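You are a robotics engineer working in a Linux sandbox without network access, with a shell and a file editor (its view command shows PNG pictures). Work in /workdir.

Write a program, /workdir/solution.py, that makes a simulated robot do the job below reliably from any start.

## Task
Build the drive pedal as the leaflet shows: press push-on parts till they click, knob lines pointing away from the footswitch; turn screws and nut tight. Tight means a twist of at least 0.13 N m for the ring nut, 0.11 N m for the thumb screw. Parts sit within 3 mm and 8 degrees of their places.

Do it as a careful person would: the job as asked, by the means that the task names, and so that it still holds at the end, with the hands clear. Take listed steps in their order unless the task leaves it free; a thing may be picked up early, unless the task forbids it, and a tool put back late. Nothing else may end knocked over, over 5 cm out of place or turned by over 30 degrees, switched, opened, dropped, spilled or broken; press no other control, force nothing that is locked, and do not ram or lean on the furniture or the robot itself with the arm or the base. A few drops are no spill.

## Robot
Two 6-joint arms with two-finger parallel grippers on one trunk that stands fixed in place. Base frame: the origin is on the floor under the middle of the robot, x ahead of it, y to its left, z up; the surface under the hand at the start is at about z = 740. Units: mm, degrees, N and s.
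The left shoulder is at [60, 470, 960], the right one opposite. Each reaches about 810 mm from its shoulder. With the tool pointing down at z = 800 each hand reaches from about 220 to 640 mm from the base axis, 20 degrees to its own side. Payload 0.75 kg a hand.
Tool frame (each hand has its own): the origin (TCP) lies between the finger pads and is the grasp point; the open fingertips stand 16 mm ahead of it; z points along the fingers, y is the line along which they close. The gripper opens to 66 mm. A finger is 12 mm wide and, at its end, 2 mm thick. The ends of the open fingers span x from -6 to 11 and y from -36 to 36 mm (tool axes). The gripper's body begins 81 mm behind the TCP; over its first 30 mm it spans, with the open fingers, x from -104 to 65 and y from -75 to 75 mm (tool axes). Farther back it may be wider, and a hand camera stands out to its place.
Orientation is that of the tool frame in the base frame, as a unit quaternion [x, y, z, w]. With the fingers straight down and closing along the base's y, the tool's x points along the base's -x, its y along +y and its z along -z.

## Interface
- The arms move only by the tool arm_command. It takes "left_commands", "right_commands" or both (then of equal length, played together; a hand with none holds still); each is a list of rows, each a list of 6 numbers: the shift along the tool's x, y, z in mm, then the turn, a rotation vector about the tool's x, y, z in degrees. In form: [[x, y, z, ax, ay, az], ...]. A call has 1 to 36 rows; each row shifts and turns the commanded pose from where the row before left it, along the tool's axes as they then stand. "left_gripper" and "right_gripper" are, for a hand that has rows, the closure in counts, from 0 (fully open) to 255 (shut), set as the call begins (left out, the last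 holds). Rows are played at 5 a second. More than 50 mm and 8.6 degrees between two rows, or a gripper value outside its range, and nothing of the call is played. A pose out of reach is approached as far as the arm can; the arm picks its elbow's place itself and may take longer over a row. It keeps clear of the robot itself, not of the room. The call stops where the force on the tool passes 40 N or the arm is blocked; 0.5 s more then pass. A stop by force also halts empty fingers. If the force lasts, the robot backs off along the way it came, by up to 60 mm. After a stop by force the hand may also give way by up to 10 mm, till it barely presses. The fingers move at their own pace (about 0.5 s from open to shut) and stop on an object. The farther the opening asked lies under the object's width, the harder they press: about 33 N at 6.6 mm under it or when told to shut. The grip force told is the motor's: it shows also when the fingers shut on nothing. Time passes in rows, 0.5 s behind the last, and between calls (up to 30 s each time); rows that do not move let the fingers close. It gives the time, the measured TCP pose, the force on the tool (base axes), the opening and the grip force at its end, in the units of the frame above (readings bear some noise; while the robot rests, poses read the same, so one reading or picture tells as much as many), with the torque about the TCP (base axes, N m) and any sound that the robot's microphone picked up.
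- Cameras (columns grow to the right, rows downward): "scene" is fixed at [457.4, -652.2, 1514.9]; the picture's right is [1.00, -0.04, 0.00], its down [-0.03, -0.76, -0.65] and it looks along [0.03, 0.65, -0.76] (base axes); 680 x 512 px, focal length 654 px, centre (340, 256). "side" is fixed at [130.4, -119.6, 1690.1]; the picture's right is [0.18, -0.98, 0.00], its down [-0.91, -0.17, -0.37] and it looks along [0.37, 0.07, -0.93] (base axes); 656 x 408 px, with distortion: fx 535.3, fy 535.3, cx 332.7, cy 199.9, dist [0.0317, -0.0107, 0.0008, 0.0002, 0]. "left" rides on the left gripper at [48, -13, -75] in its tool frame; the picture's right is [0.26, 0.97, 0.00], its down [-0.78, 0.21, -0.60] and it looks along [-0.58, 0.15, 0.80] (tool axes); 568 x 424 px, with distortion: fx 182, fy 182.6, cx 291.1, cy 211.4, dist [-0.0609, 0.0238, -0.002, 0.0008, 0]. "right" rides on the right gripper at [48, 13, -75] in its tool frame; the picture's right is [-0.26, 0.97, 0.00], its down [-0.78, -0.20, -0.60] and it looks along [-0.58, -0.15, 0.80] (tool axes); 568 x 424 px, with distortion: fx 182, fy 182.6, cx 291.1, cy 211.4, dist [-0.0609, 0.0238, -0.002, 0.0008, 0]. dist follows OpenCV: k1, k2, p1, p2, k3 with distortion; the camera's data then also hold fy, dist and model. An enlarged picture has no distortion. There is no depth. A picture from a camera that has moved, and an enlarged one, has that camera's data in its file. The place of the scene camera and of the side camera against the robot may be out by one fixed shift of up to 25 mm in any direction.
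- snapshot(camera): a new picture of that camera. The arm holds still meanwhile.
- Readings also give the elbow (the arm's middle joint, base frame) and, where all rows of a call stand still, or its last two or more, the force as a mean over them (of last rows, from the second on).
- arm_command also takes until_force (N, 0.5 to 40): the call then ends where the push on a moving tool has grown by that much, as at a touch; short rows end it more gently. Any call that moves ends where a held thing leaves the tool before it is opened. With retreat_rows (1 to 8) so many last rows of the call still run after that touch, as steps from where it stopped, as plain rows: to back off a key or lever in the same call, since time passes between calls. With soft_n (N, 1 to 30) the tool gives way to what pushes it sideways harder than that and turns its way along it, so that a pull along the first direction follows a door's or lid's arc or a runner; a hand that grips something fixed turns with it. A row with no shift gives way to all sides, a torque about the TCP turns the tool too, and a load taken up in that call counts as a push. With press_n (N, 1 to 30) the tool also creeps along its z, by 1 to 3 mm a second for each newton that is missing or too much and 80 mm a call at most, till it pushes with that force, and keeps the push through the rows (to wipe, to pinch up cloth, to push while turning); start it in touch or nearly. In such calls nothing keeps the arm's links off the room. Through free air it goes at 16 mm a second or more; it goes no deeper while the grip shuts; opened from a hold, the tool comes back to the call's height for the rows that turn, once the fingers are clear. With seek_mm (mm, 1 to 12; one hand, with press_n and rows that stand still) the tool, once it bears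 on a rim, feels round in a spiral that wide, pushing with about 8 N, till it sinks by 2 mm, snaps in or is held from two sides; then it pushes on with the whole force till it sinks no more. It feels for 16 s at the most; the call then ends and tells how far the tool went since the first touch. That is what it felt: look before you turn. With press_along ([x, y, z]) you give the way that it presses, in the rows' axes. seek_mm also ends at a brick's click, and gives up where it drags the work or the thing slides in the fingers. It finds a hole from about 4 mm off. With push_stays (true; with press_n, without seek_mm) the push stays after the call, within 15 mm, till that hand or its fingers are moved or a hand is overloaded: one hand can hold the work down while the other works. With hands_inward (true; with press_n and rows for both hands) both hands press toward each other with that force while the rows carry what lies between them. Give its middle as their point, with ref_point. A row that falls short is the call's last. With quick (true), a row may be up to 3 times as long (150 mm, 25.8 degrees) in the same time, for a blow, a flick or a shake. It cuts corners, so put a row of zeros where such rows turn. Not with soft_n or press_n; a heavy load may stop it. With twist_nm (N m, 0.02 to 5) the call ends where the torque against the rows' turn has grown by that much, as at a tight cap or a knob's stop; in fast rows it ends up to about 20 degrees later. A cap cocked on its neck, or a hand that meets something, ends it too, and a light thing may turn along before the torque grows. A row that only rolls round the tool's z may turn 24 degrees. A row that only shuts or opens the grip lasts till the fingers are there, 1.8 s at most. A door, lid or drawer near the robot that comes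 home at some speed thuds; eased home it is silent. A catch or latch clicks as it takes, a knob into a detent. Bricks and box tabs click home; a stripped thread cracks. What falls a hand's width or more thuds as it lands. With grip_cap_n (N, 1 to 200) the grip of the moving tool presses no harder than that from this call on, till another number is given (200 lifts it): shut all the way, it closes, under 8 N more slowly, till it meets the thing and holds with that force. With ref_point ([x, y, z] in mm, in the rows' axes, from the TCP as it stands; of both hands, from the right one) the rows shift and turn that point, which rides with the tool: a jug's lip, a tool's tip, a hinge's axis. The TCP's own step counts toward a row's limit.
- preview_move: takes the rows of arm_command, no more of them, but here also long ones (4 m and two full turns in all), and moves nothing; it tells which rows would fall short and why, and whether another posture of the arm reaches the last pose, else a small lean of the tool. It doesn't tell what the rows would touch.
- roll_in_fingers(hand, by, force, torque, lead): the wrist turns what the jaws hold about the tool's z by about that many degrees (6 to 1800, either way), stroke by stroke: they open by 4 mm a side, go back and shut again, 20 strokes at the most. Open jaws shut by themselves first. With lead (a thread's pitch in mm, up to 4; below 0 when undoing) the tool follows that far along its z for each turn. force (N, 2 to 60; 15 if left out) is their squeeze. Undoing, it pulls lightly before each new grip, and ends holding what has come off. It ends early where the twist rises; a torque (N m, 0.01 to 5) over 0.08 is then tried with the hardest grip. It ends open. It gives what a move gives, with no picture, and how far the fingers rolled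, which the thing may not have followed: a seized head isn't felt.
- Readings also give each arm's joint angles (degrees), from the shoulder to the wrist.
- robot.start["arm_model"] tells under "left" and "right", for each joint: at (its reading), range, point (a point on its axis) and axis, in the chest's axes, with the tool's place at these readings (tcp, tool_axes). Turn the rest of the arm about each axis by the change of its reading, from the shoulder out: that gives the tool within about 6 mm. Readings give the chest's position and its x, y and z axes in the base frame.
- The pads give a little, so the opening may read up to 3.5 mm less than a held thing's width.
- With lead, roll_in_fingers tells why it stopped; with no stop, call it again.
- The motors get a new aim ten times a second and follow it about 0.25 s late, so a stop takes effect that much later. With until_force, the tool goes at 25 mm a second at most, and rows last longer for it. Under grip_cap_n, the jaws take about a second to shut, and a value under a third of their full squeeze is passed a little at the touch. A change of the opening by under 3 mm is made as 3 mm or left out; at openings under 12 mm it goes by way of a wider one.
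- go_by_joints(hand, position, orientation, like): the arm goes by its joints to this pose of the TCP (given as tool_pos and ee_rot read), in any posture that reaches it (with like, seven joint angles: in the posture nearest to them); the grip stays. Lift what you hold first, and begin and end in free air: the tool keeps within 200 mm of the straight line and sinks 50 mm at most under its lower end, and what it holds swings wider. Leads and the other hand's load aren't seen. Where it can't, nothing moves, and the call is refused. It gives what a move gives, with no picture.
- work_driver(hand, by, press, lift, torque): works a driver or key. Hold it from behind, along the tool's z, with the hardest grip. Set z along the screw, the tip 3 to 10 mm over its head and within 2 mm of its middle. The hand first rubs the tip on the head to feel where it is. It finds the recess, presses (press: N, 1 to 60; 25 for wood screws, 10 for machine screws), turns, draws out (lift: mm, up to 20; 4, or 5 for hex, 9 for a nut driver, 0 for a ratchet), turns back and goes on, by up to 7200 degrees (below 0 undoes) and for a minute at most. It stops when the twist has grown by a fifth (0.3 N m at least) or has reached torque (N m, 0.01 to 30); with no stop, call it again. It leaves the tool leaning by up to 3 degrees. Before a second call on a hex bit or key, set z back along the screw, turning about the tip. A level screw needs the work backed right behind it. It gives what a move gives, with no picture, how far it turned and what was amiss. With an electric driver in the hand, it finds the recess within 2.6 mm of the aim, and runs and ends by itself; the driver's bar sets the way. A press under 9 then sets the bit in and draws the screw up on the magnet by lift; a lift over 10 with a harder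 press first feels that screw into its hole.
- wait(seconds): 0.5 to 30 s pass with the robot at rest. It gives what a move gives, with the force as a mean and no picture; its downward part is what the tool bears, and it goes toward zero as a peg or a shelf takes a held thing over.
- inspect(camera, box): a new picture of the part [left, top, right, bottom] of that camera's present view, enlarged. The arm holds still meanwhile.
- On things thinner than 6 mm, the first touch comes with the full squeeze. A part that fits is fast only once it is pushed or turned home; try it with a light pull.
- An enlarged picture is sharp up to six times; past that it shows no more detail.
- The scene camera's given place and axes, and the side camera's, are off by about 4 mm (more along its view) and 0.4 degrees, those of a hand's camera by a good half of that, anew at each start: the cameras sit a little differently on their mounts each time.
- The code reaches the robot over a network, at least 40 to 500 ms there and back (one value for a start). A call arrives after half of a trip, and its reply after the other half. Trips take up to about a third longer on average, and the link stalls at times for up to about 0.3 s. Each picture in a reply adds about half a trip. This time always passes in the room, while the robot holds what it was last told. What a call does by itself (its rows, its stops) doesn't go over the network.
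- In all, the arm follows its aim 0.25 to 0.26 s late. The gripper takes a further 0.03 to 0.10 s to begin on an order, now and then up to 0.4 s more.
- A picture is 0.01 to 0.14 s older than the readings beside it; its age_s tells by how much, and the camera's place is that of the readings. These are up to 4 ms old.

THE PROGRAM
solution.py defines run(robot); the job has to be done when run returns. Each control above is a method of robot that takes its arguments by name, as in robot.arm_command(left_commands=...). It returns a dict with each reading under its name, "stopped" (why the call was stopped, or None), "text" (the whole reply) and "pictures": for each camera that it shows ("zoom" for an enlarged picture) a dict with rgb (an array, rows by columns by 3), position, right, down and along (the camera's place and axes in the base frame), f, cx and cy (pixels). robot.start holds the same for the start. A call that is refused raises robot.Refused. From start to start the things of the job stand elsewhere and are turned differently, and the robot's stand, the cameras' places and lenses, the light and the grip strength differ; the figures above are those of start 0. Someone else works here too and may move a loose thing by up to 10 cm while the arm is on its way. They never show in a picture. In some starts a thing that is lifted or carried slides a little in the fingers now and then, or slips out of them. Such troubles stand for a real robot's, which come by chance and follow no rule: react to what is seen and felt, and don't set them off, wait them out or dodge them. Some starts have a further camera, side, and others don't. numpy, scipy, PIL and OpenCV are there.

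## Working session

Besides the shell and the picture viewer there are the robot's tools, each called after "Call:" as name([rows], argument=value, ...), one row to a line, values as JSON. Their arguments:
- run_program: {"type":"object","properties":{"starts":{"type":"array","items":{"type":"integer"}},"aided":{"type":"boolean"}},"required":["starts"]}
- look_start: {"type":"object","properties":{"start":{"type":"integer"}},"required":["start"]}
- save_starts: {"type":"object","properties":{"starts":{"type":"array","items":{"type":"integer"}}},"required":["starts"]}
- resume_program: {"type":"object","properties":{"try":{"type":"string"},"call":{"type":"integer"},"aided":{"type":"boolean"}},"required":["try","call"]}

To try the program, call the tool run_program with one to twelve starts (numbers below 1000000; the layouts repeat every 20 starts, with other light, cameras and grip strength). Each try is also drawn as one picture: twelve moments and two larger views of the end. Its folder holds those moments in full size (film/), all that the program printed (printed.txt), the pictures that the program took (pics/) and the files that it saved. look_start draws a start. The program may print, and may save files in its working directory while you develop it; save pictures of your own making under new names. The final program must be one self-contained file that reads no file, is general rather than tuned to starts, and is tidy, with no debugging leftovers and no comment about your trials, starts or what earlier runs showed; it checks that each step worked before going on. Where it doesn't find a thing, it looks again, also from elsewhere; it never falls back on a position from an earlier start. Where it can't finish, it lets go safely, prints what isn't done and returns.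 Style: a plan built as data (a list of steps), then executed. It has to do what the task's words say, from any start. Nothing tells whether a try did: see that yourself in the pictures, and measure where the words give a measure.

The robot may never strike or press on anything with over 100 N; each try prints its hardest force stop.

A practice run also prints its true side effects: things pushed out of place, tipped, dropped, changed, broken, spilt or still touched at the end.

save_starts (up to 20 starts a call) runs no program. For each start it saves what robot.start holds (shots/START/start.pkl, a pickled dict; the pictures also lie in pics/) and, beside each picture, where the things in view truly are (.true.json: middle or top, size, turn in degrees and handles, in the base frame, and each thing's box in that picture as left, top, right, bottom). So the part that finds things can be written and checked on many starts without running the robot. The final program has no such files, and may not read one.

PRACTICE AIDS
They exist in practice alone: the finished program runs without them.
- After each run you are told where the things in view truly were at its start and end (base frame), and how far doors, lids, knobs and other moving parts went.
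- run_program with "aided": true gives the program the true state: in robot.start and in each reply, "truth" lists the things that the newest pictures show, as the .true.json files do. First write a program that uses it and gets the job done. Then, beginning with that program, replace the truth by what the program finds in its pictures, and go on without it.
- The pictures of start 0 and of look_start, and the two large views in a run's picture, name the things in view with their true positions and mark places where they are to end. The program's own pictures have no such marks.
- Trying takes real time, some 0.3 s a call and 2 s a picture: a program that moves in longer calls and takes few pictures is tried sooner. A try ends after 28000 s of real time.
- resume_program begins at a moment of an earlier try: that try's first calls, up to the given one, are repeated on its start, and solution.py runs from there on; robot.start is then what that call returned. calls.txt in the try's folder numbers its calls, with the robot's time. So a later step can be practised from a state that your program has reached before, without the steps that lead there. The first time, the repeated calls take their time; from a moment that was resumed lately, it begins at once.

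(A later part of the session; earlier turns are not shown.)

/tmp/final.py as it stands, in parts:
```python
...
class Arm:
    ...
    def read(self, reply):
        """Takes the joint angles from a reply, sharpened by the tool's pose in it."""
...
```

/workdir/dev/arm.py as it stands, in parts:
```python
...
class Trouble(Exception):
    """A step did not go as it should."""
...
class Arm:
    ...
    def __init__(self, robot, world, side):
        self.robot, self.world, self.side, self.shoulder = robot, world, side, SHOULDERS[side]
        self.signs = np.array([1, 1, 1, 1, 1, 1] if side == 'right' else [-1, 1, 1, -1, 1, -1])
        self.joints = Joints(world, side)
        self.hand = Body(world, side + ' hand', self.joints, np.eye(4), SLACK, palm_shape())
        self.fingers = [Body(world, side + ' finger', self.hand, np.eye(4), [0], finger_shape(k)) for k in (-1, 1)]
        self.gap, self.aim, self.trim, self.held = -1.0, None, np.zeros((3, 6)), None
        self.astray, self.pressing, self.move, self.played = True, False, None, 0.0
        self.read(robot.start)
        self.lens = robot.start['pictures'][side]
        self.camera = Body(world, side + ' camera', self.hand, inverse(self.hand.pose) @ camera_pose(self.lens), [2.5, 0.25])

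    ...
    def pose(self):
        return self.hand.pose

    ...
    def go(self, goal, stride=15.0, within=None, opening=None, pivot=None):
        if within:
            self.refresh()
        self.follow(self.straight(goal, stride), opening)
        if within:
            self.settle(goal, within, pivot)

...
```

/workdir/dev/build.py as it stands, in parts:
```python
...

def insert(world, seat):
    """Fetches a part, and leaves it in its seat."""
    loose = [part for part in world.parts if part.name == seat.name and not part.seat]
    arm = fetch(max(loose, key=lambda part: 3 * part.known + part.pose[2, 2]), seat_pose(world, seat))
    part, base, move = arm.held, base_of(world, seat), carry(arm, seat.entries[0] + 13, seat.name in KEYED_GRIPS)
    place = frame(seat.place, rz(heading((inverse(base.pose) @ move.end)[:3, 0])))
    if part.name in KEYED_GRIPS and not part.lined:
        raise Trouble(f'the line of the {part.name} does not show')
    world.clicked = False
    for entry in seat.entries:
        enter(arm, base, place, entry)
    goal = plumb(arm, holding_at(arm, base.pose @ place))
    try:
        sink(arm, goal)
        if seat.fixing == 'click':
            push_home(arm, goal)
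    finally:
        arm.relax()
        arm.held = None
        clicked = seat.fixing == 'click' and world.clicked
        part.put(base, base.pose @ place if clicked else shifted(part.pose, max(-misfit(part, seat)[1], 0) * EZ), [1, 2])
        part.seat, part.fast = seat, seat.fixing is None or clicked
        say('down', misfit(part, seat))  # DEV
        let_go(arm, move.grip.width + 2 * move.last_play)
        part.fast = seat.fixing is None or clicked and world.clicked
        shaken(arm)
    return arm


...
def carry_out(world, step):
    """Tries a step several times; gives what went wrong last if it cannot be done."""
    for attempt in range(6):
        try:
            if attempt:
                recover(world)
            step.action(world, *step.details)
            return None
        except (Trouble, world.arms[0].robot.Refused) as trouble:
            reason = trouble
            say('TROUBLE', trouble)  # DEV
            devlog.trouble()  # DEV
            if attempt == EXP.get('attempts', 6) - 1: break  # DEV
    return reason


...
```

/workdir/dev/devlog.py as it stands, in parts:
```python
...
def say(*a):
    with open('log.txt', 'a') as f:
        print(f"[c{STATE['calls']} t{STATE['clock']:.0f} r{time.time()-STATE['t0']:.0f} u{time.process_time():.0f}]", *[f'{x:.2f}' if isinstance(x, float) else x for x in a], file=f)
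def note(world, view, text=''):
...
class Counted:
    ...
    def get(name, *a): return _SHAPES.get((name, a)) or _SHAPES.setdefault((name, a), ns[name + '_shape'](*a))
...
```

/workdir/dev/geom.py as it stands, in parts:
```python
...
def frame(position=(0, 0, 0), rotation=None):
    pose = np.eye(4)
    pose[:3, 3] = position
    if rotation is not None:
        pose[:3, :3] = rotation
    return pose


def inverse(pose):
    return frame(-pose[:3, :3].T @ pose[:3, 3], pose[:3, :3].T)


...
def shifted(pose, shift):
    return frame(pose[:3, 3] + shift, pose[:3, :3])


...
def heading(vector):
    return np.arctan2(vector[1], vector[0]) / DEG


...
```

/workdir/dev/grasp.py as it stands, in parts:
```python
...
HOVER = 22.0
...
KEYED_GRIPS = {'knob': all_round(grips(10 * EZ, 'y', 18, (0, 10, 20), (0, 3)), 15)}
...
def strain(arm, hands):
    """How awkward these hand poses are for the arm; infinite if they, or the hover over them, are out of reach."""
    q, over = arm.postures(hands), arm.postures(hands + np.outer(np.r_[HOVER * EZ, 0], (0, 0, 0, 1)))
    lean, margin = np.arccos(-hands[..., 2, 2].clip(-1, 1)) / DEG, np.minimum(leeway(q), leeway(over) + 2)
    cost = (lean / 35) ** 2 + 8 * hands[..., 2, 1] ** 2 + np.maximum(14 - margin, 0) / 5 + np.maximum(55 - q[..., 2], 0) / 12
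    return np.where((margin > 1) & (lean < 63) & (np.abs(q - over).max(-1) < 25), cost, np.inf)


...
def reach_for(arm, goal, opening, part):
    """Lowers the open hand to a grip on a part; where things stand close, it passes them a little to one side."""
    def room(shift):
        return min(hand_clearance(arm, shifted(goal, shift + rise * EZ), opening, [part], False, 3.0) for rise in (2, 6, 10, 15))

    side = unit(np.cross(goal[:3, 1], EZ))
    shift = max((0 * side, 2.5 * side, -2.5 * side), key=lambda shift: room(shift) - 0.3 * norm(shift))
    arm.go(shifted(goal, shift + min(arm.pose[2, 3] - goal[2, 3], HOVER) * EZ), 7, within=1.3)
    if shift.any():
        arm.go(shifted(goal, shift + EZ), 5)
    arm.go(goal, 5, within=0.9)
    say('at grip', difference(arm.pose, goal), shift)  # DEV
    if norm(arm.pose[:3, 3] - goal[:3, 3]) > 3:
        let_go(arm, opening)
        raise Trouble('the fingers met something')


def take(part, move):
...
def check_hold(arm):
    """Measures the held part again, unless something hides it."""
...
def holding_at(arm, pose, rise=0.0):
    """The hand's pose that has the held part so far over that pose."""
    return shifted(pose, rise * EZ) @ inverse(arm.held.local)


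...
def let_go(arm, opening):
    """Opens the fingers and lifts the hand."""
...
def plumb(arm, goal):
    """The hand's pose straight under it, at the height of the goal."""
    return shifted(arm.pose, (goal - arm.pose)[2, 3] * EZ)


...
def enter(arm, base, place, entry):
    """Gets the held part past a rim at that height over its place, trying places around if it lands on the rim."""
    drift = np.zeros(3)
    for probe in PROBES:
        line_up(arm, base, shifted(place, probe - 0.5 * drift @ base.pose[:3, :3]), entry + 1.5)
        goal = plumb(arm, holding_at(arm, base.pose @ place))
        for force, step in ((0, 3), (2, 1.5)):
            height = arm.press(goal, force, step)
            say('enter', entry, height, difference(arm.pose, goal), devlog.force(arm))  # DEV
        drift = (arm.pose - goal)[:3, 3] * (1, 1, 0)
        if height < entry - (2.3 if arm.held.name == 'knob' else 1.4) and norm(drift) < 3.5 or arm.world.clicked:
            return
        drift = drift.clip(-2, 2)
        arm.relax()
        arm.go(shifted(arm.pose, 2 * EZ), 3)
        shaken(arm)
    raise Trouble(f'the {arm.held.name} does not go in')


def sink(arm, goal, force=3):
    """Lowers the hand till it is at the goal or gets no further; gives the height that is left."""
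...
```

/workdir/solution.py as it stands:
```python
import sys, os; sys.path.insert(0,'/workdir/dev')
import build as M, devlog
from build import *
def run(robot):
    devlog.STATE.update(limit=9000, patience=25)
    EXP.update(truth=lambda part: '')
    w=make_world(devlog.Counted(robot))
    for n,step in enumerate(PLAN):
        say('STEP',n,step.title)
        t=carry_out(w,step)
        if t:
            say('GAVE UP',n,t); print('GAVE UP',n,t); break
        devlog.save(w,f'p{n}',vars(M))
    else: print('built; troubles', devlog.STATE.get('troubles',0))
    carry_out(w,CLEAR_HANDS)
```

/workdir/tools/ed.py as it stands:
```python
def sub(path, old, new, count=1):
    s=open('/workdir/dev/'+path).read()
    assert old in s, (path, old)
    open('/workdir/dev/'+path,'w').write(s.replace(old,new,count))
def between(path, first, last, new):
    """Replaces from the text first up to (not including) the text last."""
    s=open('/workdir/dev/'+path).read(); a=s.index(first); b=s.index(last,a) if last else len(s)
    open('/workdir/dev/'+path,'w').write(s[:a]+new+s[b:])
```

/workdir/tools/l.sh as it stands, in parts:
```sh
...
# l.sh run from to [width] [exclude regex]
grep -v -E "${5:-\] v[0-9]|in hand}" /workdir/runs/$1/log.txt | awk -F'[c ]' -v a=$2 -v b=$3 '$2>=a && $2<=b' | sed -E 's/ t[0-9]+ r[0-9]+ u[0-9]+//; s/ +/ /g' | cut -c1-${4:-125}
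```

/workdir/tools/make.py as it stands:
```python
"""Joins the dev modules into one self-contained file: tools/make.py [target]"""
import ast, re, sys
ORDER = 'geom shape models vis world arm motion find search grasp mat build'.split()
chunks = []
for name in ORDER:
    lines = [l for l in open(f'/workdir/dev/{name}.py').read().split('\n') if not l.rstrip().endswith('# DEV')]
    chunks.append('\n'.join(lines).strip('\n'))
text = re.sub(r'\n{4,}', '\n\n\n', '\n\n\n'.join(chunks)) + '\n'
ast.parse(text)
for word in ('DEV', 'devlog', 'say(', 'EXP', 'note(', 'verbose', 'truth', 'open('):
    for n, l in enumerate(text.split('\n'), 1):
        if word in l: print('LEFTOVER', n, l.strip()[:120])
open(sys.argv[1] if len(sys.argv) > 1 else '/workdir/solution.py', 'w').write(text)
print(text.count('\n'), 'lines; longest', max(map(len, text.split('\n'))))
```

```bash
cd /workdir; find runs -type f \( -name '*.jpg' -o -name '*.pkl' -o -name '*.state' -o -name '*.png' -o -name '*.json' \) -not -path 'runs/045_start7[2468]/*' -delete; du -sh runs shots view pics; cat dev/geom.py | sed -n 14,112p
```

```text
662M	runs
95M	shots
52M	view
4.0K	pics
# ---------------------------------------------------------------- geometry (mm, degrees)

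DEG = np.pi / 180
EX, EY, EZ = np.eye(3)


def turn(vector):
    return cv2.Rodrigues(np.asarray(vector, float) * DEG)[0]


def turn_vector(rotation):
    return Rotation.from_matrix(rotation).as_rotvec() / DEG


def rx(angle):
    c, s = math.cos(angle * DEG), math.sin(angle * DEG)
    return np.array([[1, 0, 0], [0, c, -s], [0, s, c]])


def ry(angle):
    c, s = math.cos(angle * DEG), math.sin(angle * DEG)
    return np.array([[c, 0, s], [0, 1, 0], [-s, 0, c]])


def rz(angle):
    c, s = math.cos(angle * DEG), math.sin(angle * DEG)
    return np.array([[c, -s, 0], [s, c, 0], [0, 0, 1]])


def frame(position=(0, 0, 0), rotation=None):
    pose = np.eye(4)
    pose[:3, 3] = position
    if rotation is not None:
        pose[:3, :3] = rotation
    return pose


def inverse(pose):
    return frame(-pose[:3, :3].T @ pose[:3, 3], pose[:3, :3].T)


def apply(pose, points):
    return np.asarray(points, float) @ pose[:3, :3].T + pose[:3, 3]


def shifted(pose, shift):
    return frame(pose[:3, 3] + shift, pose[:3, :3])


def nudged(pose, step, pivot=None):
    """The pose after a shift and a turn about the pivot (or its own origin), both in the outer axes."""
    pivot, rotation = pose[:3, 3] if pivot is None else pivot, turn(step[3:])
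    return frame(pivot + step[:3] + rotation @ (pose[:3, 3] - pivot), rotation @ pose[:3, :3])


def difference(pose, other):
    return np.r_[pose[:3, 3] - other[:3, 3], turn_vector(pose[:3, :3] @ other[:3, :3].T)]


def norm(vector):
    return float(np.linalg.norm(vector))


def unit(vector):
    return np.asarray(vector, float) / (np.linalg.norm(vector, axis=-1, keepdims=True) + 1e-12)


def wrap(angle, period=360):
    return (angle + period / 2) % period - period / 2


def heading(vector):
    return np.arctan2(vector[1], vector[0]) / DEG


def along(angle):
    return np.array([np.cos(angle * DEG), np.sin(angle * DEG), 0])


def angle_between(a, b):
    return np.arccos(np.clip(unit(a) @ unit(b), -1, 1)) / DEG


def aligning(a, b):
    """The shortest rotation that takes direction a to direction b."""
    axis = np.cross(a, b)
    if norm(axis) < 1e-9:
        axis = np.cross(a, [0.3, 0.5, 0.8])
    return turn(unit(axis) * angle_between(a, b))


def sphere(count):
    """Directions spread evenly over the sphere."""
    z, angle = 1 - (2 * np.arange(count) + 1) / count, np.arange(count) * 2.39996323
    return np.c_[np.sqrt(1 - z * z) * np.cos(angle), np.sqrt(1 - z * z) * np.sin(angle), z]


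def grid(*axes):
    return np.stack(np.meshgrid(*axes, indexing='ij'), -1).reshape(-1, len(axes))
```

```bash
cd /workdir; PYTHONPATH=tools python3 - <<'E'
from ed import *
sub('build.py', '''def insert(world, seat):''', '''def set_line(arm, base, place):
    """Lowers the held knob most of the way, and turns it on its shaft till its line points as it should."""
    sink(arm, plumb(arm, holding_at(arm, base.pose @ place, 4)))
    for _ in range(4):
        check_hold(arm)
        amiss = heading((inverse(base.pose @ place) @ arm.held.pose)[:3, 0])
        say('amiss', amiss)  # DEV
        if abs(amiss) < 2.5 or arm.world.clicked:
            return
        arm.go(holding_at(arm, arm.held.pose @ frame(rotation=rz(-amiss))), 5)
    raise Trouble('the line of the knob cannot be set')


def insert(world, seat):''')
sub('build.py', '''    goal = plumb(arm, holding_at(arm, base.pose @ place))
    try:
        sink(arm, goal)
''', '''    try:
        if part.name in KEYED_GRIPS:
            set_line(arm, base, place)
        goal = plumb(arm, holding_at(arm, base.pose @ place))
        sink(arm, goal)
''')
sub('arm.py', "self.astray, self.pressing, self.move, self.played = True, False, None, 0.0", "self.astray, self.pressing, self.move, self.played, self.failures = True, False, None, 0.0, []")
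sub('grasp.py', '''    return np.where((margin > 1) & (lean < 63)''', '''    for failed in arm.failures:
        cost += 4 * (np.abs((hands - failed) * (20, 20, 20, 1)).max((-2, -1)) < 5)
    return np.where((margin > 1) & (lean < 63)''')
sub('grasp.py', '''    """How awkward these hand poses are for the arm; infinite if they, or the hover over them, are out of reach."""''',
 '''    """How awkward these hand poses are, more so near a grip that failed; infinite if they or their hovers are out of reach."""''')
sub('grasp.py', '''    arm.go(shifted(goal, shift + min(arm.pose[2, 3] - goal[2, 3], HOVER) * EZ), 7, within=1.3)
''', '''    arm.failures.append(goal)
    arm.go(shifted(goal, shift + min(arm.pose[2, 3] - goal[2, 3], HOVER) * EZ), 7, within=1.3)
''')
sub('grasp.py', '''        raise Trouble('the fingers met something')
''', '''        raise Trouble('the fingers met something')
    arm.failures.pop()
''')
sub('grasp.py', '''        let_go(arm, opening)
        part.known = False
''', '''        arm.failures.append(arm.pose)
        let_go(arm, opening)
        part.known = False
''')
sub('build.py', "for attempt in range(6):\n        try:\n            if attempt:", "for attempt in range(8):\n        try:\n            if attempt:")
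sub('build.py', "EXP.get('attempts', 6)", "EXP.get('attempts', 8)")
E
sed -n '/^def strain/,/^def tightness/p' dev/grasp.py; ls runs/045_start76/k*.pkl | tail -3
```

```text
def strain(arm, hands):
    """How awkward these hand poses are, more so near a grip that failed; infinite if they or their hovers are out of reach."""
    q, over = arm.postures(hands), arm.postures(hands + np.outer(np.r_[HOVER * EZ, 0], (0, 0, 0, 1)))
    lean, margin = np.arccos(-hands[..., 2, 2].clip(-1, 1)) / DEG, np.minimum(leeway(q), leeway(over) + 2)
    cost = (lean / 35) ** 2 + 8 * hands[..., 2, 1] ** 2 + np.maximum(14 - margin, 0) / 5 + np.maximum(55 - q[..., 2], 0) / 12
    for failed in arm.failures:
        cost += 4 * (np.abs((hands - failed) * (20, 20, 20, 1)).max((-2, -1)) < 5)
    return np.where((margin > 1) & (lean < 63) & (np.abs(q - over).max(-1) < 25), cost, np.inf)


def tightness(arm, part, pose, grip):
runs/045_start76/k0394.pkl
runs/045_start76/k0395.pkl
runs/045_start76/k0396.pkl
```

```bash
cd /workdir; rm -rf runs/045_start7[248]/*.pkl; python3 -c "
import sys; sys.path.insert(0,'dev'); import build; print('ok')"; python3 tools/make.py /tmp/final.py
```

```text
ok
python3.13: can't open file '/workdir/tools/make.py': [Errno 2] No such file or directory
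```

Call:
run_program(starts=[117,113,108,119,120,121,122,123,124,125,126,127])

```text
start 117: the program ran to its end; ended at 4173 s after 2007 calls; force stops 0; side effects: none; picture: runs/052_start117/film.png
truly, at the start (base frame, mm): block battery middle [395.0, 177.0, 753.0], turned 3.0 degrees; circuit board middle [571.0, 141.0, 781.0], turned 70.0 degrees; pedal shell middle [563.0, 25.0, 766.0], turned -93.0 degrees; nylon washer middle [545.0, -150.0, 758.0], turned -90.0 degrees; transistor middle [571.0, -234.0, 753.0], turned -141.0 degrees; transistor middle [574.0, -125.0, 753.0], turned 104.0 degrees; transistor middle [588.0, -210.0, 753.0], turned 101.0 degrees; blue capacitor middle [517.0, -273.0, 754.0], turned -159.0 degrees; yellow capacitor middle [565.0, -288.0, 754.0], turned 145.0 degrees; red lamp middle [615.0, -320.0, 770.0], turned -90.0 degrees; ring nut middle [545.0, -205.0, 761.0], turned -90.0 degrees; footswitch cap middle [418.0, -166.0, 755.0], turned 94.0 degrees; pointer knob middle [369.0, -223.0, 748.0], turned 0.0 degrees; pointer knob middle [463.0, -289.0, 757.0], turned -105.0 degrees; pointer knob middle [405.0, -327.0, 748.0], turned -115.0 degrees; thumb screw middle [639.0, -130.0, 757.0], turned -101.0 degrees
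truly, at the end (base frame, mm): block battery middle [467.0, -62.0, 764.0], turned -92.0 degrees; circuit board middle [545.0, -63.0, 787.0], turned -92.0 degrees; pedal shell middle [530.0, -63.0, 773.0], turned -91.0 degrees; nylon washer middle [495.0, -62.0, 791.0], turned 146.0 degrees; transistor middle [544.0, -63.0, 774.0], turned -151.0 degrees; transistor middle [543.0, -81.0, 774.0], turned 3.0 degrees; transistor middle [544.0, -45.0, 774.0], turned 164.0 degrees; blue capacitor middle [519.0, -44.0, 775.0], turned 23.0 degrees; yellow capacitor middle [518.0, -80.0, 775.0], turned -120.0 degrees; red lamp middle [519.0, -62.0, 779.0], turned 21.0 degrees; ring nut middle [496.0, -61.0, 797.0], turned -55.0 degrees; footswitch cap middle [496.0, -61.0, 810.0], turned 163.0 degrees; pointer knob middle [571.0, -64.0, 800.0], turned -94.0 degrees; pointer knob middle [591.0, -79.0, 800.0], turned -90.0 degrees; pointer knob middle [592.0, -50.0, 800.0], turned -90.0 degrees; thumb screw middle [620.0, -65.0, 761.0], turned 169.0 degrees
built; troubles 1

start 113: the program ran to its end; ended at 3939 s after 1858 calls; force stops 1, the hardest at 40 N; side effects: none; picture: runs/052_start113/film.png
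truly, at the start (base frame, mm): block battery middle [405.0, 161.0, 755.0], turned -140.0 degrees; circuit board middle [518.0, 159.0, 779.0], turned 81.0 degrees; pedal shell middle [530.0, 40.0, 766.0], turned -90.0 degrees; nylon washer middle [545.0, -150.0, 758.0], turned -90.0 degrees; transistor middle [540.0, -173.0, 753.0], turned -6.0 degrees; transistor middle [575.0, -279.0, 753.0], turned -26.0 degrees; transistor middle [692.0, -245.0, 745.0], turned 47.0 degrees; blue capacitor middle [597.0, -174.0, 754.0], turned -2.0 degrees; yellow capacitor middle [653.0, -338.0, 745.0], turned 165.0 degrees; red lamp middle [615.0, -320.0, 770.0], turned -90.0 degrees; ring nut middle [545.0, -205.0, 761.0], turned -90.0 degrees; footswitch cap middle [339.0, -108.0, 746.0], turned -18.0 degrees; pointer knob middle [448.0, -144.0, 757.0], turned 68.0 degrees; pointer knob middle [448.0, -258.0, 757.0], turned -139.0 degrees; pointer knob middle [394.0, -317.0, 749.0], turned -89.0 degrees; thumb screw middle [646.0, -189.0, 757.0], turned -134.0 degrees
truly, at the end (base frame, mm): block battery middle [465.0, -61.0, 764.0], turned -90.0 degrees; circuit board middle [542.0, -62.0, 787.0], turned -91.0 degrees; pedal shell middle [528.0, -62.0, 773.0], turned -91.0 degrees; nylon washer middle [493.0, -61.0, 791.0], turned 148.0 degrees; transistor middle [541.0, -62.0, 774.0], turned 3.0 degrees; transistor middle [541.0, -44.0, 774.0], turned -45.0 degrees; transistor middle [541.0, -80.0, 774.0], turned -89.0 degrees; blue capacitor middle [516.0, -43.0, 775.0], turned 118.0 degrees; yellow capacitor middle [516.0, -79.0, 775.0], turned -147.0 degrees; red lamp middle [516.0, -61.0, 779.0], turned 164.0 degrees; ring nut middle [493.0, -61.0, 797.0],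 turned 129.0 degrees; footswitch cap middle [493.0, -61.0, 810.0], turned 114.0 degrees; pointer knob middle [589.0, -77.0, 800.0], turned -90.0 degrees; pointer knob middle [589.0, -48.0, 800.0], turned -92.0 degrees; pointer knob middle [568.0, -62.0, 800.0], turned -90.0 degrees; thumb screw middle [437.0, -60.0, 761.0], turned -92.0 degrees
built; troubles 2

start 108: the program ran to its end; ended at 4022 s after 1923 calls; force stops 0; side effects: none; picture: runs/052_start108/film.png
truly, at the start (base frame, mm): block battery middle [396.0, 172.0, 753.0], turned 139.0 degrees; circuit board middle [530.0, 126.0, 781.0], turned -90.0 degrees; pedal shell middle [530.0, 40.0, 766.0], turned -90.0 degrees; nylon washer middle [545.0, -150.0, 758.0], turned -90.0 degrees; transistor middle [534.0, -136.0, 753.0], turned 86.0 degrees; transistor middle [578.0, -145.0, 753.0], turned 116.0 degrees; transistor middle [641.0, -267.0, 753.0], turned 55.0 degrees; blue capacitor middle [664.0, -139.0, 745.0], turned -2.0 degrees; yellow capacitor middle [659.0, -298.0, 745.0], turned 2.0 degrees; red lamp middle [585.0, -314.0, 753.0], turned -130.0 degrees; ring nut middle [545.0, -205.0, 761.0], turned -90.0 degrees; footswitch cap middle [409.0, -193.0, 751.0], turned 82.0 degrees; pointer knob middle [323.0, -199.0, 748.0], turned 147.0 degrees; pointer knob middle [428.0, -333.0, 757.0], turned -51.0 degrees; pointer knob middle [367.0, -247.0, 748.0], turned 136.0 degrees; thumb screw middle [664.0, -219.0, 748.0], turned 32.0 degrees
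truly, at the end (base frame, mm): block battery middle [464.0, -61.0, 764.0], turned -90.0 degrees; circuit board middle [542.0, -61.0, 787.0], turned -90.0 degrees; pedal shell middle [528.0, -61.0, 773.0], turned -90.0 degrees; nylon washer middle [493.0, -61.0, 791.0], turned -4.0 degrees; transistor middle [541.0, -43.0, 774.0], turned -41.0 degrees; transistor middle [541.0, -79.0, 774.0], turned -107.0 degrees; transistor middle [541.0, -61.0, 774.0], turned -147.0 degrees; blue capacitor middle [516.0, -43.0, 775.0], turned -42.0 degrees; yellow capacitor middle [516.0, -79.0, 775.0], turned 107.0 degrees; red lamp middle [516.0, -61.0, 779.0], turned -135.0 degrees; ring nut middle [493.0, -61.0, 797.0], turned -100.0 degrees; footswitch cap middle [493.0, -61.0, 810.0], turned -78.0 degrees; pointer knob middle [589.0, -76.0, 800.0], turned -89.0 degrees; pointer knob middle [589.0, -47.0, 800.0], turned -90.0 degrees; pointer knob middle [568.0, -61.0, 800.0], turned -91.0 degrees; thumb screw middle [437.0, -61.0, 761.0], turned -104.0 degrees
built; troubles 1

start 119: the program ran to its end; ended at 3608 s after 1672 calls; force stops 0; side effects: none; picture: runs/052_start119/film.png
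truly, at the start (base frame, mm): block battery middle [417.0, 142.0, 757.0], turned 11.0 degrees; circuit board middle [530.0, 126.0, 781.0], turned -90.0 degrees; pedal shell middle [501.0, 21.0, 766.0], turned 90.0 degrees; nylon washer middle [545.0, -150.0, 758.0], turned -90.0 degrees; transistor middle [660.0, -181.0, 745.0], turned -11.0 degrees; transistor middle [529.0, -123.0, 753.0], turned -62.0 degrees; transistor middle [673.0, -271.0, 745.0], turned -26.0 degrees; blue capacitor middle [583.0, -196.0, 754.0], turned 42.0 degrees; yellow capacitor middle [615.0, -282.0, 766.0], turned -90.0 degrees; red lamp middle [571.0, -291.0, 753.0], turned -33.0 degrees; ring nut middle [545.0, -205.0, 761.0], turned -90.0 degrees; footswitch cap middle [362.0, -215.0, 746.0], turned -73.0 degrees; pointer knob middle [357.0, -129.0, 748.0], turned 73.0 degrees; pointer knob middle [377.0, -284.0, 748.0], turned 127.0 degrees; pointer knob middle [439.0, -407.0, 748.0], turned 116.0 degrees; thumb screw middle [708.0, -279.0, 748.0], turned -70.0 degrees
truly, at the end (base frame, mm): block battery middle [465.0, -63.0, 764.0], turned -90.0 degrees; circuit board middle [542.0, -64.0, 787.0], turned -90.0 degrees; pedal shell middle [528.0, -64.0, 773.0], turned -90.0 degrees; nylon washer middle [494.0, -63.0, 791.0], turned 163.0 degrees; transistor middle [541.0, -82.0, 774.0], turned -90.0 degrees; transistor middle [541.0, -64.0, 774.0], turned 175.0 degrees; transistor middle [541.0, -46.0, 774.0], turned 117.0 degrees; blue capacitor middle [516.0, -45.0, 775.0], turned 43.0 degrees; yellow capacitor middle [516.0, -81.0, 775.0], turned -134.0 degrees; red lamp middle [516.0, -63.0, 779.0], turned -45.0 degrees; ring nut middle [493.0, -63.0, 797.0],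 turned 164.0 degrees; footswitch cap middle [493.0, -63.0, 810.0], turned 134.0 degrees; pointer knob middle [589.0, -49.0, 800.0], turned -90.0 degrees; pointer knob middle [568.0, -64.0, 800.0], turned -89.0 degrees; pointer knob middle [589.0, -78.0, 800.0], turned -89.0 degrees; thumb screw middle [617.0, -64.0, 761.0], turned -91.0 degrees
built; troubles 0

start 120: the program ran to its end; ended at 3618 s after 1659 calls; force stops 0; side effects: none; picture: runs/052_start120/film.png
truly, at the start (base frame, mm): block battery middle [395.0, 115.0, 753.0], turned -48.0 degrees; circuit board middle [530.0, 126.0, 781.0], turned -90.0 degrees; pedal shell middle [530.0, 40.0, 766.0], turned -90.0 degrees; nylon washer middle [545.0, -150.0, 758.0], turned -90.0 degrees; transistor middle [543.0, -234.0, 753.0], turned -134.0 degrees; transistor middle [674.0, -281.0, 745.0], turned -11.0 degrees; transistor middle [559.0, -126.0, 753.0], turned 75.0 degrees; blue capacitor middle [533.0, -165.0, 754.0], turned -156.0 degrees; yellow capacitor middle [615.0, -282.0, 766.0], turned -90.0 degrees; red lamp middle [585.0, -308.0, 753.0], turned 54.0 degrees; ring nut middle [545.0, -205.0, 761.0], turned -90.0 degrees; footswitch cap middle [402.0, -141.0, 751.0], turned 76.0 degrees; pointer knob middle [509.0, -202.0, 757.0], turned -177.0 degrees; pointer knob middle [424.0, -260.0, 757.0], turned 173.0 degrees; pointer knob middle [465.0, -331.0, 757.0], turned -53.0 degrees; thumb screw middle [587.0, -228.0, 757.0], turned 124.0 degrees
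truly, at the end (base frame, mm): block battery middle [465.0, -60.0, 764.0], turned -90.0 degrees; circuit board middle [542.0, -60.0, 787.0], turned -90.0 degrees; pedal shell middle [528.0, -60.0, 773.0], turned -90.0 degrees; nylon washer middle [494.0, -60.0, 791.0], turned 138.0 degrees; transistor middle [541.0, -42.0, 774.0], turned 59.0 degrees; transistor middle [541.0, -60.0, 774.0], turned -76.0 degrees; transistor middle [541.0, -78.0, 774.0], turned 88.0 degrees; blue capacitor middle [516.0, -42.0, 775.0], turned 104.0 degrees; yellow capacitor middle [516.0, -78.0, 775.0], turned -105.0 degrees; red lamp middle [516.0, -60.0, 779.0], turned -135.0 degrees; ring nut middle [493.0, -60.0, 797.0], turned -152.0 degrees; footswitch cap middle [493.0, -60.0, 810.0], turned -6.0 degrees; pointer knob middle [568.0, -60.0, 800.0], turned -91.0 degrees; pointer knob middle [589.0, -75.0, 800.0], turned -92.0 degrees; pointer knob middle [589.0, -46.0, 800.0], turned -90.0 degrees; thumb screw middle [437.0, -60.0, 761.0], turned 98.0 degrees
built; troubles 0

start 121: the program ran to its end; ended at 4254 s after 1731 calls; force stops 0; side effects: none; picture: runs/052_start121/film.png
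truly, at the start (base frame, mm): block battery middle [441.0, 226.0, 756.0], turned -165.0 degrees; circuit board middle [530.0, 126.0, 781.0], turned -90.0 degrees; pedal shell middle [530.0, 40.0, 766.0], turned -90.0 degrees; nylon washer middle [545.0, -150.0, 758.0], turned -90.0 degrees; transistor middle [578.0, -147.0, 753.0], turned 141.0 degrees; transistor middle [592.0, -200.0, 753.0], turned -177.0 degrees; transistor middle [654.0, -155.0, 744.0], turned -17.0 degrees; blue capacitor middle [533.0, -132.0, 754.0], turned 88.0 degrees; yellow capacitor middle [578.0, -326.0, 754.0], turned 162.0 degrees; red lamp middle [615.0, -320.0, 770.0], turned -90.0 degrees; ring nut middle [545.0, -205.0, 761.0], turned -90.0 degrees; footswitch cap middle [378.0, -184.0, 746.0], turned -115.0 degrees; pointer knob middle [346.0, -136.0, 748.0], turned 153.0 degrees; pointer knob middle [367.0, -349.0, 748.0], turned -81.0 degrees; pointer knob middle [327.0, -280.0, 748.0], turned -158.0 degrees; thumb screw middle [640.0, -253.0, 757.0], turned 116.0 degrees
truly, at the end (base frame, mm): block battery middle [465.0, -63.0, 764.0], turned -91.0 degrees; circuit board middle [542.0, -64.0, 787.0], turned -91.0 degrees; pedal shell middle [527.0, -63.0, 773.0], turned -91.0 degrees; nylon washer middle [493.0, -63.0, 791.0], turned 39.0 degrees; transistor middle [541.0, -46.0, 774.0], turned 93.0 degrees; transistor middle [540.0, -82.0, 774.0], turned -30.0 degrees; blue capacitor middle [516.0, -45.0, 775.0], turned 59.0 degrees; yellow capacitor middle [515.0, -81.0, 775.0], turned 74.0 degrees; red lamp middle [516.0, -63.0, 779.0], turned 48.0 degrees; ring nut middle [493.0, -63.0, 797.0], turned 11.0 degrees; footswitch cap middle [493.0, -63.0, 810.0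], turned -101.0 degrees; pointer knob middle [588.0, -79.0, 800.0], turned -89.0 degrees; pointer knob middle [589.0, -50.0, 800.0], turned -90.0 degrees; pointer knob middle [568.0, -64.0, 800.0], turned -91.0 degrees; thumb screw middle [437.0, -62.0, 761.0], turned 95.0 degrees; thumb screw middle [617.0, -64.0, 761.0], turned 38.0 degrees
built; troubles 0

start 122: the program ran to its end; ended at 4127 s after 2089 calls; force stops 0; side effects: none; picture: runs/052_start122/film.png
truly, at the start (base frame, mm): block battery middle [446.0, 149.0, 757.0], turned 34.0 degrees; circuit board middle [530.0, 76.0, 781.0], turned -90.0 degrees; pedal shell middle [530.0, -10.0, 766.0], turned -90.0 degrees; nylon washer middle [545.0, -200.0, 758.0], turned -90.0 degrees; transistor middle [660.0, -333.0, 745.0], turned 166.0 degrees; transistor middle [643.0, -191.0, 753.0], turned 128.0 degrees; transistor middle [541.0, -225.0, 753.0], turned 84.0 degrees; blue capacitor middle [658.0, -256.0, 745.0], turned 104.0 degrees; yellow capacitor middle [615.0, -332.0, 766.0], turned -90.0 degrees; red lamp middle [581.0, -335.0, 753.0], turned 39.0 degrees; ring nut middle [545.0, -255.0, 761.0], turned -90.0 degrees; footswitch cap middle [386.0, -270.0, 746.0], turned -167.0 degrees; pointer knob middle [500.0, -208.0, 757.0], turned -175.0 degrees; pointer knob middle [513.0, -356.0, 757.0], turned 154.0 degrees; pointer knob middle [458.0, -419.0, 748.0], turned 149.0 degrees; thumb screw middle [686.0, -273.0, 748.0], turned -149.0 degrees
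truly, at the end (base frame, mm): block battery middle [466.0, -111.0, 764.0], turned -91.0 degrees; circuit board middle [544.0, -112.0, 787.0], turned -91.0 degrees; pedal shell middle [529.0, -111.0, 773.0], turned -91.0 degrees; nylon washer middle [495.0, -111.0, 791.0], turned -170.0 degrees; transistor middle [543.0, -129.0, 774.0], turned 152.0 degrees; transistor middle [543.0, -111.0, 774.0], turned 30.0 degrees; transistor middle [543.0, -93.0, 774.0], turned 62.0 degrees; blue capacitor middle [518.0, -93.0, 775.0], turned 179.0 degrees; yellow capacitor middle [518.0, -129.0, 775.0], turned -120.0 degrees; red lamp middle [518.0, -111.0, 779.0], turned 15.0 degrees; ring nut middle [495.0, -111.0, 797.0], turned 100.0 degrees; footswitch cap middle [495.0, -111.0, 810.0], turned 71.0 degrees; pointer knob middle [591.0, -127.0, 800.0], turned -94.0 degrees; pointer knob middle [591.0, -98.0, 800.0], turned -91.0 degrees; pointer knob middle [570.0, -112.0, 800.0], turned -92.0 degrees; thumb screw middle [439.0, -110.0, 761.0], turned 32.0 degrees
built; troubles 3

start 123: the program ran to its end; ended at 4913 s after 2154 calls; force stops 0; side effects: none; picture: runs/052_start123/film.png
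truly, at the start (base frame, mm): block battery middle [406.0, 165.0, 754.0], turned 84.0 degrees; circuit board middle [562.0, 149.0, 780.0], turned -134.0 degrees; pedal shell middle [530.0, 40.0, 766.0], turned -90.0 degrees; nylon washer middle [545.0, -150.0, 758.0], turned -90.0 degrees; transistor middle [571.0, -133.0, 753.0], turned 179.0 degrees; transistor middle [709.0, -263.0, 745.0], turned -79.0 degrees; transistor middle [654.0, -181.0, 744.0], turned -3.0 degrees; blue capacitor middle [667.0, -127.0, 745.0], turned 16.0 degrees; yellow capacitor middle [668.0, -304.0, 745.0], turned 84.0 degrees; red lamp middle [615.0, -320.0, 770.0], turned -90.0 degrees; ring nut middle [545.0, -205.0, 761.0], turned -90.0 degrees; footswitch cap middle [388.0, -210.0, 746.0], turned 154.0 degrees; pointer knob middle [335.0, -124.0, 748.0], turned -157.0 degrees; pointer knob middle [434.0, -256.0, 757.0], turned 156.0 degrees; pointer knob middle [341.0, -336.0, 748.0], turned -168.0 degrees; thumb screw middle [521.0, -247.0, 757.0], turned 167.0 degrees
truly, at the end (base frame, mm): block battery middle [465.0, -62.0, 764.0], turned -91.0 degrees; circuit board middle [543.0, -62.0, 787.0], turned -90.0 degrees; pedal shell middle [528.0, -62.0, 773.0], turned -90.0 degrees; nylon washer middle [493.0, -61.0, 791.0], turned -34.0 degrees; transistor middle [541.0, -44.0, 774.0], turned 165.0 degrees; transistor middle [541.0, -62.0, 774.0], turned -30.0 degrees; transistor middle [541.0, -80.0, 774.0], turned 124.0 degrees; blue capacitor middle [516.0, -44.0, 775.0], turned -31.0 degrees; yellow capacitor middle [516.0, -80.0, 775.0], turned 87.0 degrees; red lamp middle [516.0, -62.0, 779.0], turned -93.0 degrees; ring nut middle [493.0, -62.0, 797.0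], turned -136.0 degrees; footswitch cap middle [493.0, -62.0, 810.0], turned 159.0 degrees; pointer knob middle [589.0, -77.0, 800.0], turned -89.0 degrees; pointer knob middle [589.0, -48.0, 800.0], turned -90.0 degrees; pointer knob middle [568.0, -62.0, 800.0], turned -89.0 degrees; thumb screw middle [437.0, -61.0, 761.0], turned 84.0 degrees
built; troubles 0

start 124: the program ran to its end; ended at 3418 s after 1696 calls; force stops 0; side effects: none; picture: runs/052_start124/film.png
truly, at the start (base frame, mm): block battery middle [444.0, 213.0, 757.0], turned -38.0 degrees; circuit board middle [559.0, 121.0, 780.0], turned -96.0 degrees; pedal shell middle [530.0, 40.0, 766.0], turned -90.0 degrees; nylon washer middle [545.0, -150.0, 758.0], turned -90.0 degrees; transistor middle [571.0, -129.0, 754.0], turned -9.0 degrees; transistor middle [529.0, -136.0, 754.0], turned -28.0 degrees; transistor middle [656.0, -139.0, 745.0], turned -147.0 degrees; blue capacitor middle [572.0, -255.0, 754.0], turned 33.0 degrees; yellow capacitor middle [583.0, -305.0, 754.0], turned 24.0 degrees; red lamp middle [642.0, -310.0, 753.0], turned -115.0 degrees; ring nut middle [545.0, -205.0, 761.0], turned -90.0 degrees; footswitch cap middle [364.0, -198.0, 746.0], turned 9.0 degrees; pointer knob middle [434.0, -221.0, 757.0], turned 138.0 degrees; pointer knob middle [473.0, -334.0, 757.0], turned -176.0 degrees; pointer knob middle [500.0, -280.0, 757.0], turned 125.0 degrees; thumb screw middle [582.0, -170.0, 757.0], turned 172.0 degrees
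truly, at the end (base frame, mm): block battery middle [466.0, -58.0, 764.0], turned -91.0 degrees; circuit board middle [544.0, -58.0, 787.0], turned -91.0 degrees; pedal shell middle [529.0, -58.0, 773.0], turned -91.0 degrees; nylon washer middle [495.0, -58.0, 791.0], turned 159.0 degrees; transistor middle [543.0, -58.0, 774.0], turned -2.0 degrees; transistor middle [543.0, -40.0, 774.0], turned -17.0 degrees; transistor middle [542.0, -76.0, 774.0], turned 164.0 degrees; blue capacitor middle [518.0, -40.0, 775.0], turned 119.0 degrees; yellow capacitor middle [517.0, -76.0, 775.0], turned -61.0 degrees; red lamp middle [518.0, -58.0, 779.0], turned -141.0 degrees; ring nut middle [495.0, -57.0, 797.0], turned -107.0 degrees; footswitch cap middle [495.0, -57.0, 810.0], turned 82.0 degrees; pointer knob middle [590.0, -74.0, 800.0], turned -93.0 degrees; pointer knob middle [570.0, -59.0, 800.0], turned -91.0 degrees; pointer knob middle [591.0, -45.0, 800.0], turned -92.0 degrees; thumb screw middle [439.0, -56.0, 761.0], turned 46.0 degrees
built; troubles 2

start 125: the program ran to its end; ended at 1427 s after 654 calls; force stops 0; side effects: none; picture: runs/052_start125/film.png
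truly, at the start (base frame, mm): block battery middle [416.0, 215.0, 757.0], turned -109.0 degrees; circuit board middle [530.0, 126.0, 781.0], turned -90.0 degrees; pedal shell middle [530.0, 40.0, 766.0], turned -90.0 degrees; nylon washer middle [545.0, -150.0, 758.0], turned -90.0 degrees; transistor middle [587.0, -117.0, 753.0], turned 159.0 degrees; transistor middle [637.0, -242.0, 753.0], turned 166.0 degrees; transistor middle [574.0, -253.0, 753.0], turned -160.0 degrees; blue capacitor middle [640.0, -276.0, 754.0], turned 101.0 degrees; yellow capacitor middle [569.0, -288.0, 754.0], turned 150.0 degrees; red lamp middle [641.0, -326.0, 753.0], turned 32.0 degrees; ring nut middle [545.0, -205.0, 761.0], turned -90.0 degrees; footswitch cap middle [445.0, -223.0, 755.0], turned 122.0 degrees; pointer knob middle [359.0, -88.0, 748.0], turned -179.0 degrees; pointer knob middle [378.0, -295.0, 748.0], turned 140.0 degrees; pointer knob middle [496.0, -285.0, 757.0], turned -128.0 degrees; thumb screw middle [679.0, -256.0, 748.0], turned -13.0 degrees
truly, at the end (base frame, mm): block battery middle [416.0, 215.0, 757.0], turned -109.0 degrees; circuit board middle [530.0, 126.0, 781.0], turned -90.0 degrees; pedal shell middle [530.0, 40.0, 766.0], turned -90.0 degrees; nylon washer middle [545.0, -150.0, 758.0], turned -90.0 degrees; transistor middle [587.0, -117.0, 753.0], turned 159.0 degrees; transistor middle [637.0, -242.0, 753.0], turned 166.0 degrees; transistor middle [574.0, -253.0, 753.0], turned -160.0 degrees; blue capacitor middle [640.0, -276.0, 754.0], turned 101.0 degrees; yellow capacitor middle [569.0, -288.0, 754.0], turned 150.0 degrees; red lamp middle [641.0, -326.0, 753.0], turned 32.0 degrees; ring nut middle [545.0, -205.0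, 761.0], turned -90.0 degrees; footswitch cap middle [445.0, -223.0, 755.0], turned 122.0 degrees; pointer knob middle [359.0, -88.0, 748.0], turned -179.0 degrees; pointer knob middle [378.0, -295.0, 748.0], turned 140.0 degrees; pointer knob middle [496.0, -285.0, 757.0], turned -128.0 degrees; thumb screw middle [679.0, -256.0, 748.0], turned -13.0 degrees
GAVE UP 0 the battery is not to be seen

start 126: the program ran to its end; ended at 4007 s after 1808 calls; force stops 2, the hardest at 45 N; side effects: none; picture: runs/052_start126/film.png
truly, at the start (base frame, mm): block battery middle [434.0, 240.0, 757.0], turned -23.0 degrees; circuit board middle [554.0, 190.0, 780.0], turned 98.0 degrees; pedal shell middle [530.0, 90.0, 766.0], turned -90.0 degrees; nylon washer middle [545.0, -100.0, 758.0], turned -90.0 degrees; transistor middle [641.0, -75.0, 754.0], turned -47.0 degrees; transistor middle [586.0, -78.0, 754.0], turned -65.0 degrees; transistor middle [684.0, -219.0, 745.0], turned 133.0 degrees; blue capacitor middle [523.0, -114.0, 754.0], turned -47.0 degrees; yellow capacitor middle [615.0, -232.0, 766.0], turned -90.0 degrees; red lamp middle [615.0, -270.0, 770.0], turned -90.0 degrees; ring nut middle [545.0, -155.0, 761.0], turned -90.0 degrees; footswitch cap middle [408.0, -152.0, 751.0], turned -122.0 degrees; pointer knob middle [482.0, -88.0, 757.0], turned 123.0 degrees; pointer knob middle [402.0, -194.0, 749.0], turned -89.0 degrees; pointer knob middle [495.0, -267.0, 757.0], turned 89.0 degrees; thumb screw middle [545.0, -213.0, 765.0], turned -90.0 degrees
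truly, at the end (base frame, mm): block battery middle [466.0, -13.0, 764.0], turned -90.0 degrees; circuit board middle [544.0, -13.0, 787.0], turned -90.0 degrees; pedal shell middle [529.0, -12.0, 773.0], turned -90.0 degrees; nylon washer middle [495.0, -13.0, 791.0], turned -92.0 degrees; transistor middle [542.0, -13.0, 774.0], turned -37.0 degrees; transistor middle [542.0, 5.0, 774.0], turned -151.0 degrees; transistor middle [542.0, -31.0, 774.0], turned -105.0 degrees; blue capacitor middle [517.0, 5.0, 775.0], turned -166.0 degrees; yellow capacitor middle [517.0, -31.0, 775.0], turned 76.0 degrees; red lamp middle [517.0, -13.0, 779.0], turned 0.0 degrees; ring nut middle [494.0, -13.0, 797.0], turned -16.0 degrees; footswitch cap middle [494.0, -13.0, 810.0], turned -90.0 degrees; pointer knob middle [590.0, 2.0, 800.0], turned -90.0 degrees; pointer knob middle [569.0, -13.0, 800.0], turned -93.0 degrees; pointer knob middle [590.0, -27.0, 800.0], turned -89.0 degrees; thumb screw middle [619.0, -12.0, 761.0], turned -35.0 degrees
built; troubles 1

start 127: the program crashed; ended at 5435 s after 2603 calls; force stops 0; side effects: pj knob2 is still touched; picture: runs/052_start127/film.png
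truly, at the start (base frame, mm): block battery middle [434.0, 211.0, 757.0], turned -36.0 degrees; circuit board middle [562.0, 152.0, 779.0], turned 96.0 degrees; pedal shell middle [530.0, 40.0, 766.0], turned -90.0 degrees; nylon washer middle [545.0, -150.0, 758.0], turned -90.0 degrees; transistor middle [654.0, -213.0, 745.0], turned 45.0 degrees; transistor middle [587.0, -260.0, 753.0], turned -93.0 degrees; transistor middle [527.0, -270.0, 753.0], turned 4.0 degrees; blue capacitor middle [660.0, -104.0, 745.0], turned -90.0 degrees; yellow capacitor middle [615.0, -282.0, 766.0], turned -90.0 degrees; red lamp middle [595.0, -329.0, 753.0], turned -16.0 degrees; ring nut middle [545.0, -205.0, 761.0], turned -90.0 degrees; footswitch cap middle [462.0, -197.0, 755.0], turned 76.0 degrees; pointer knob middle [341.0, -133.0, 748.0], turned 51.0 degrees; pointer knob middle [349.0, -305.0, 748.0], turned 175.0 degrees; pointer knob middle [388.0, -315.0, 748.0], turned 9.0 degrees; thumb screw middle [576.0, -207.0, 757.0], turned 87.0 degrees
truly, at the end (base frame, mm): block battery middle [389.0, -170.0, 764.0], turned -89.0 degrees; circuit board middle [467.0, -168.0, 787.0], turned -90.0 degrees; pedal shell middle [452.0, -168.0, 773.0], turned -90.0 degrees; nylon washer middle [417.0, -169.0, 791.0], turned 141.0 degrees; transistor middle [465.0, -150.0, 774.0], turned -119.0 degrees; transistor middle [466.0, -186.0, 774.0], turned -58.0 degrees; blue capacitor middle [440.0, -150.0, 775.0], turned 66.0 degrees; yellow capacitor middle [441.0, -186.0, 775.0], turned 62.0 degrees; red lamp middle [440.0, -168.0, 779.0], turned -106.0 degrees; ring nut middle [417.0, -168.0, 797.0], turned -86.0 degrees; footswitch cap middle [417.0, -168.0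, 810.0], turned -167.0 degrees; pointer knob middle [492.0, -168.0, 801.0], turned -94.0 degrees; pointer knob middle [347.0, 0.0, 757.0], turned -90.0 degrees; pointer knob middle [495.0, -168.0, 817.0], turned -90.0 degrees; thumb screw middle [361.0, -169.0, 761.0], turned -27.0 degrees; thumb screw middle [541.0, -168.0, 761.0], turned 91.0 degrees
dev time limit
```

```bash
cd /workdir; ls tools; cat > tools/make.py <<'E'
"""Joins the dev modules into one self-contained file: tools/make.py [target]"""
import ast, re, sys
ORDER = 'geom shape models vis world arm motion find search grasp mat build'.split()
chunks = []
for name in ORDER:
    lines = [l for l in open(f'/workdir/dev/{name}.py').read().split('\n') if not l.rstrip().endswith('# DEV')]
    chunks.append('\n'.join(lines).strip('\n'))
text = re.sub(r'\n{4,}', '\n\n\n', '\n\n\n'.join(chunks)) + '\n'
ast.parse(text)
for word in ('DEV', 'devlog', 'say(', 'EXP', 'note(', 'verbose', 'truth', 'open('):
    for n, l in enumerate(text.split('\n'), 1):
        if word in l: print('LEFTOVER', n, l.strip()[:120])
open(sys.argv[1] if len(sys.argv) > 1 else '/workdir/solution.py', 'w').write(text)
print(text.count('\n'), 'lines; longest', max(map(len, text.split('\n'))))
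E
python3 tools/make.py /tmp/final.py; for r in runs/052_*; do echo "== $r"; grep -E "TROUBLE" $r/log.txt | sed -E 's/ t[0-9]+ r[0-9]+ u[0-9]+//' | cut -c1-130 | head -12; done; grep -h amiss runs/052_*/log.txt | awk '{printf "%s ", $NF}'
```

```text
__pycache__
bench.py
bundle.py
close.py
cols.py
drift.py
ed.py
fing.py
fing2.py
fing3.py
fric.py
geofit.py
handfit.py
ins.py
kinfit.py
l.sh
leaf.py
m2.py
miss.py
mkset.py
montage.py
ortho.py
partfit.py
plot.py
prep.py
prof.py
raybias.py
replay.py
sheet.py
surv.py
tri.py
truths.py
2657 lines; longest 144
== runs/052_start108
[c1666] TROUBLE the cap does not go in
== runs/052_start113
[c1024] TROUBLE the screw has slipped
[c1154] TROUBLE the arm was stopped (stopped in row 9 (right hand): the force on the tool passed its limit at 40 N (the readings a
== runs/052_start117
[c419] TROUBLE the battery has slipped
== runs/052_start119
== runs/052_start120
== runs/052_start121
== runs/052_start122
[c531] TROUBLE the transistor does not go in
[c591] TROUBLE the transistor is not where it was
[c1873] TROUBLE the cap does not go in
== runs/052_start123
== runs/052_start124
[c227] TROUBLE the arm was stopped (stopped in row 7 (right hand): the held thing left the tool; the commanded pose is now the mea
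[c384] TROUBLE the transistor is not where it was
== runs/052_start125
[c90] TROUBLE the battery is not to be seen
[c170] TROUBLE the battery is not to be seen
[c252] TROUBLE the battery is not to be seen
[c330] TROUBLE the battery is not to be seen
[c411] TROUBLE the battery is not to be seen
[c492] TROUBLE the battery is not to be seen
[c570] TROUBLE the battery is not to be seen
[c651] TROUBLE the battery is not to be seen
== runs/052_start126
[c1739] TROUBLE the knob is not home
== runs/052_start127
[c1180] TROUBLE the screw has slipped
[c1803] TROUBLE the knob is not in its place
[c2301] TROUBLE the knob does not go in
-0.09 0.11 -0.30 -0.28 -0.05 0.07 0.50 0.05 0.01 -0.01 -0.32 0.02 0.02 0.07 -0.37 -0.08 -0.17 0.59 -0.10 -0.26 0.37 0.41 0.26 0.05 0.11 -1.69 0.20 0.22 -0.39 -0.44 -0.05 
```

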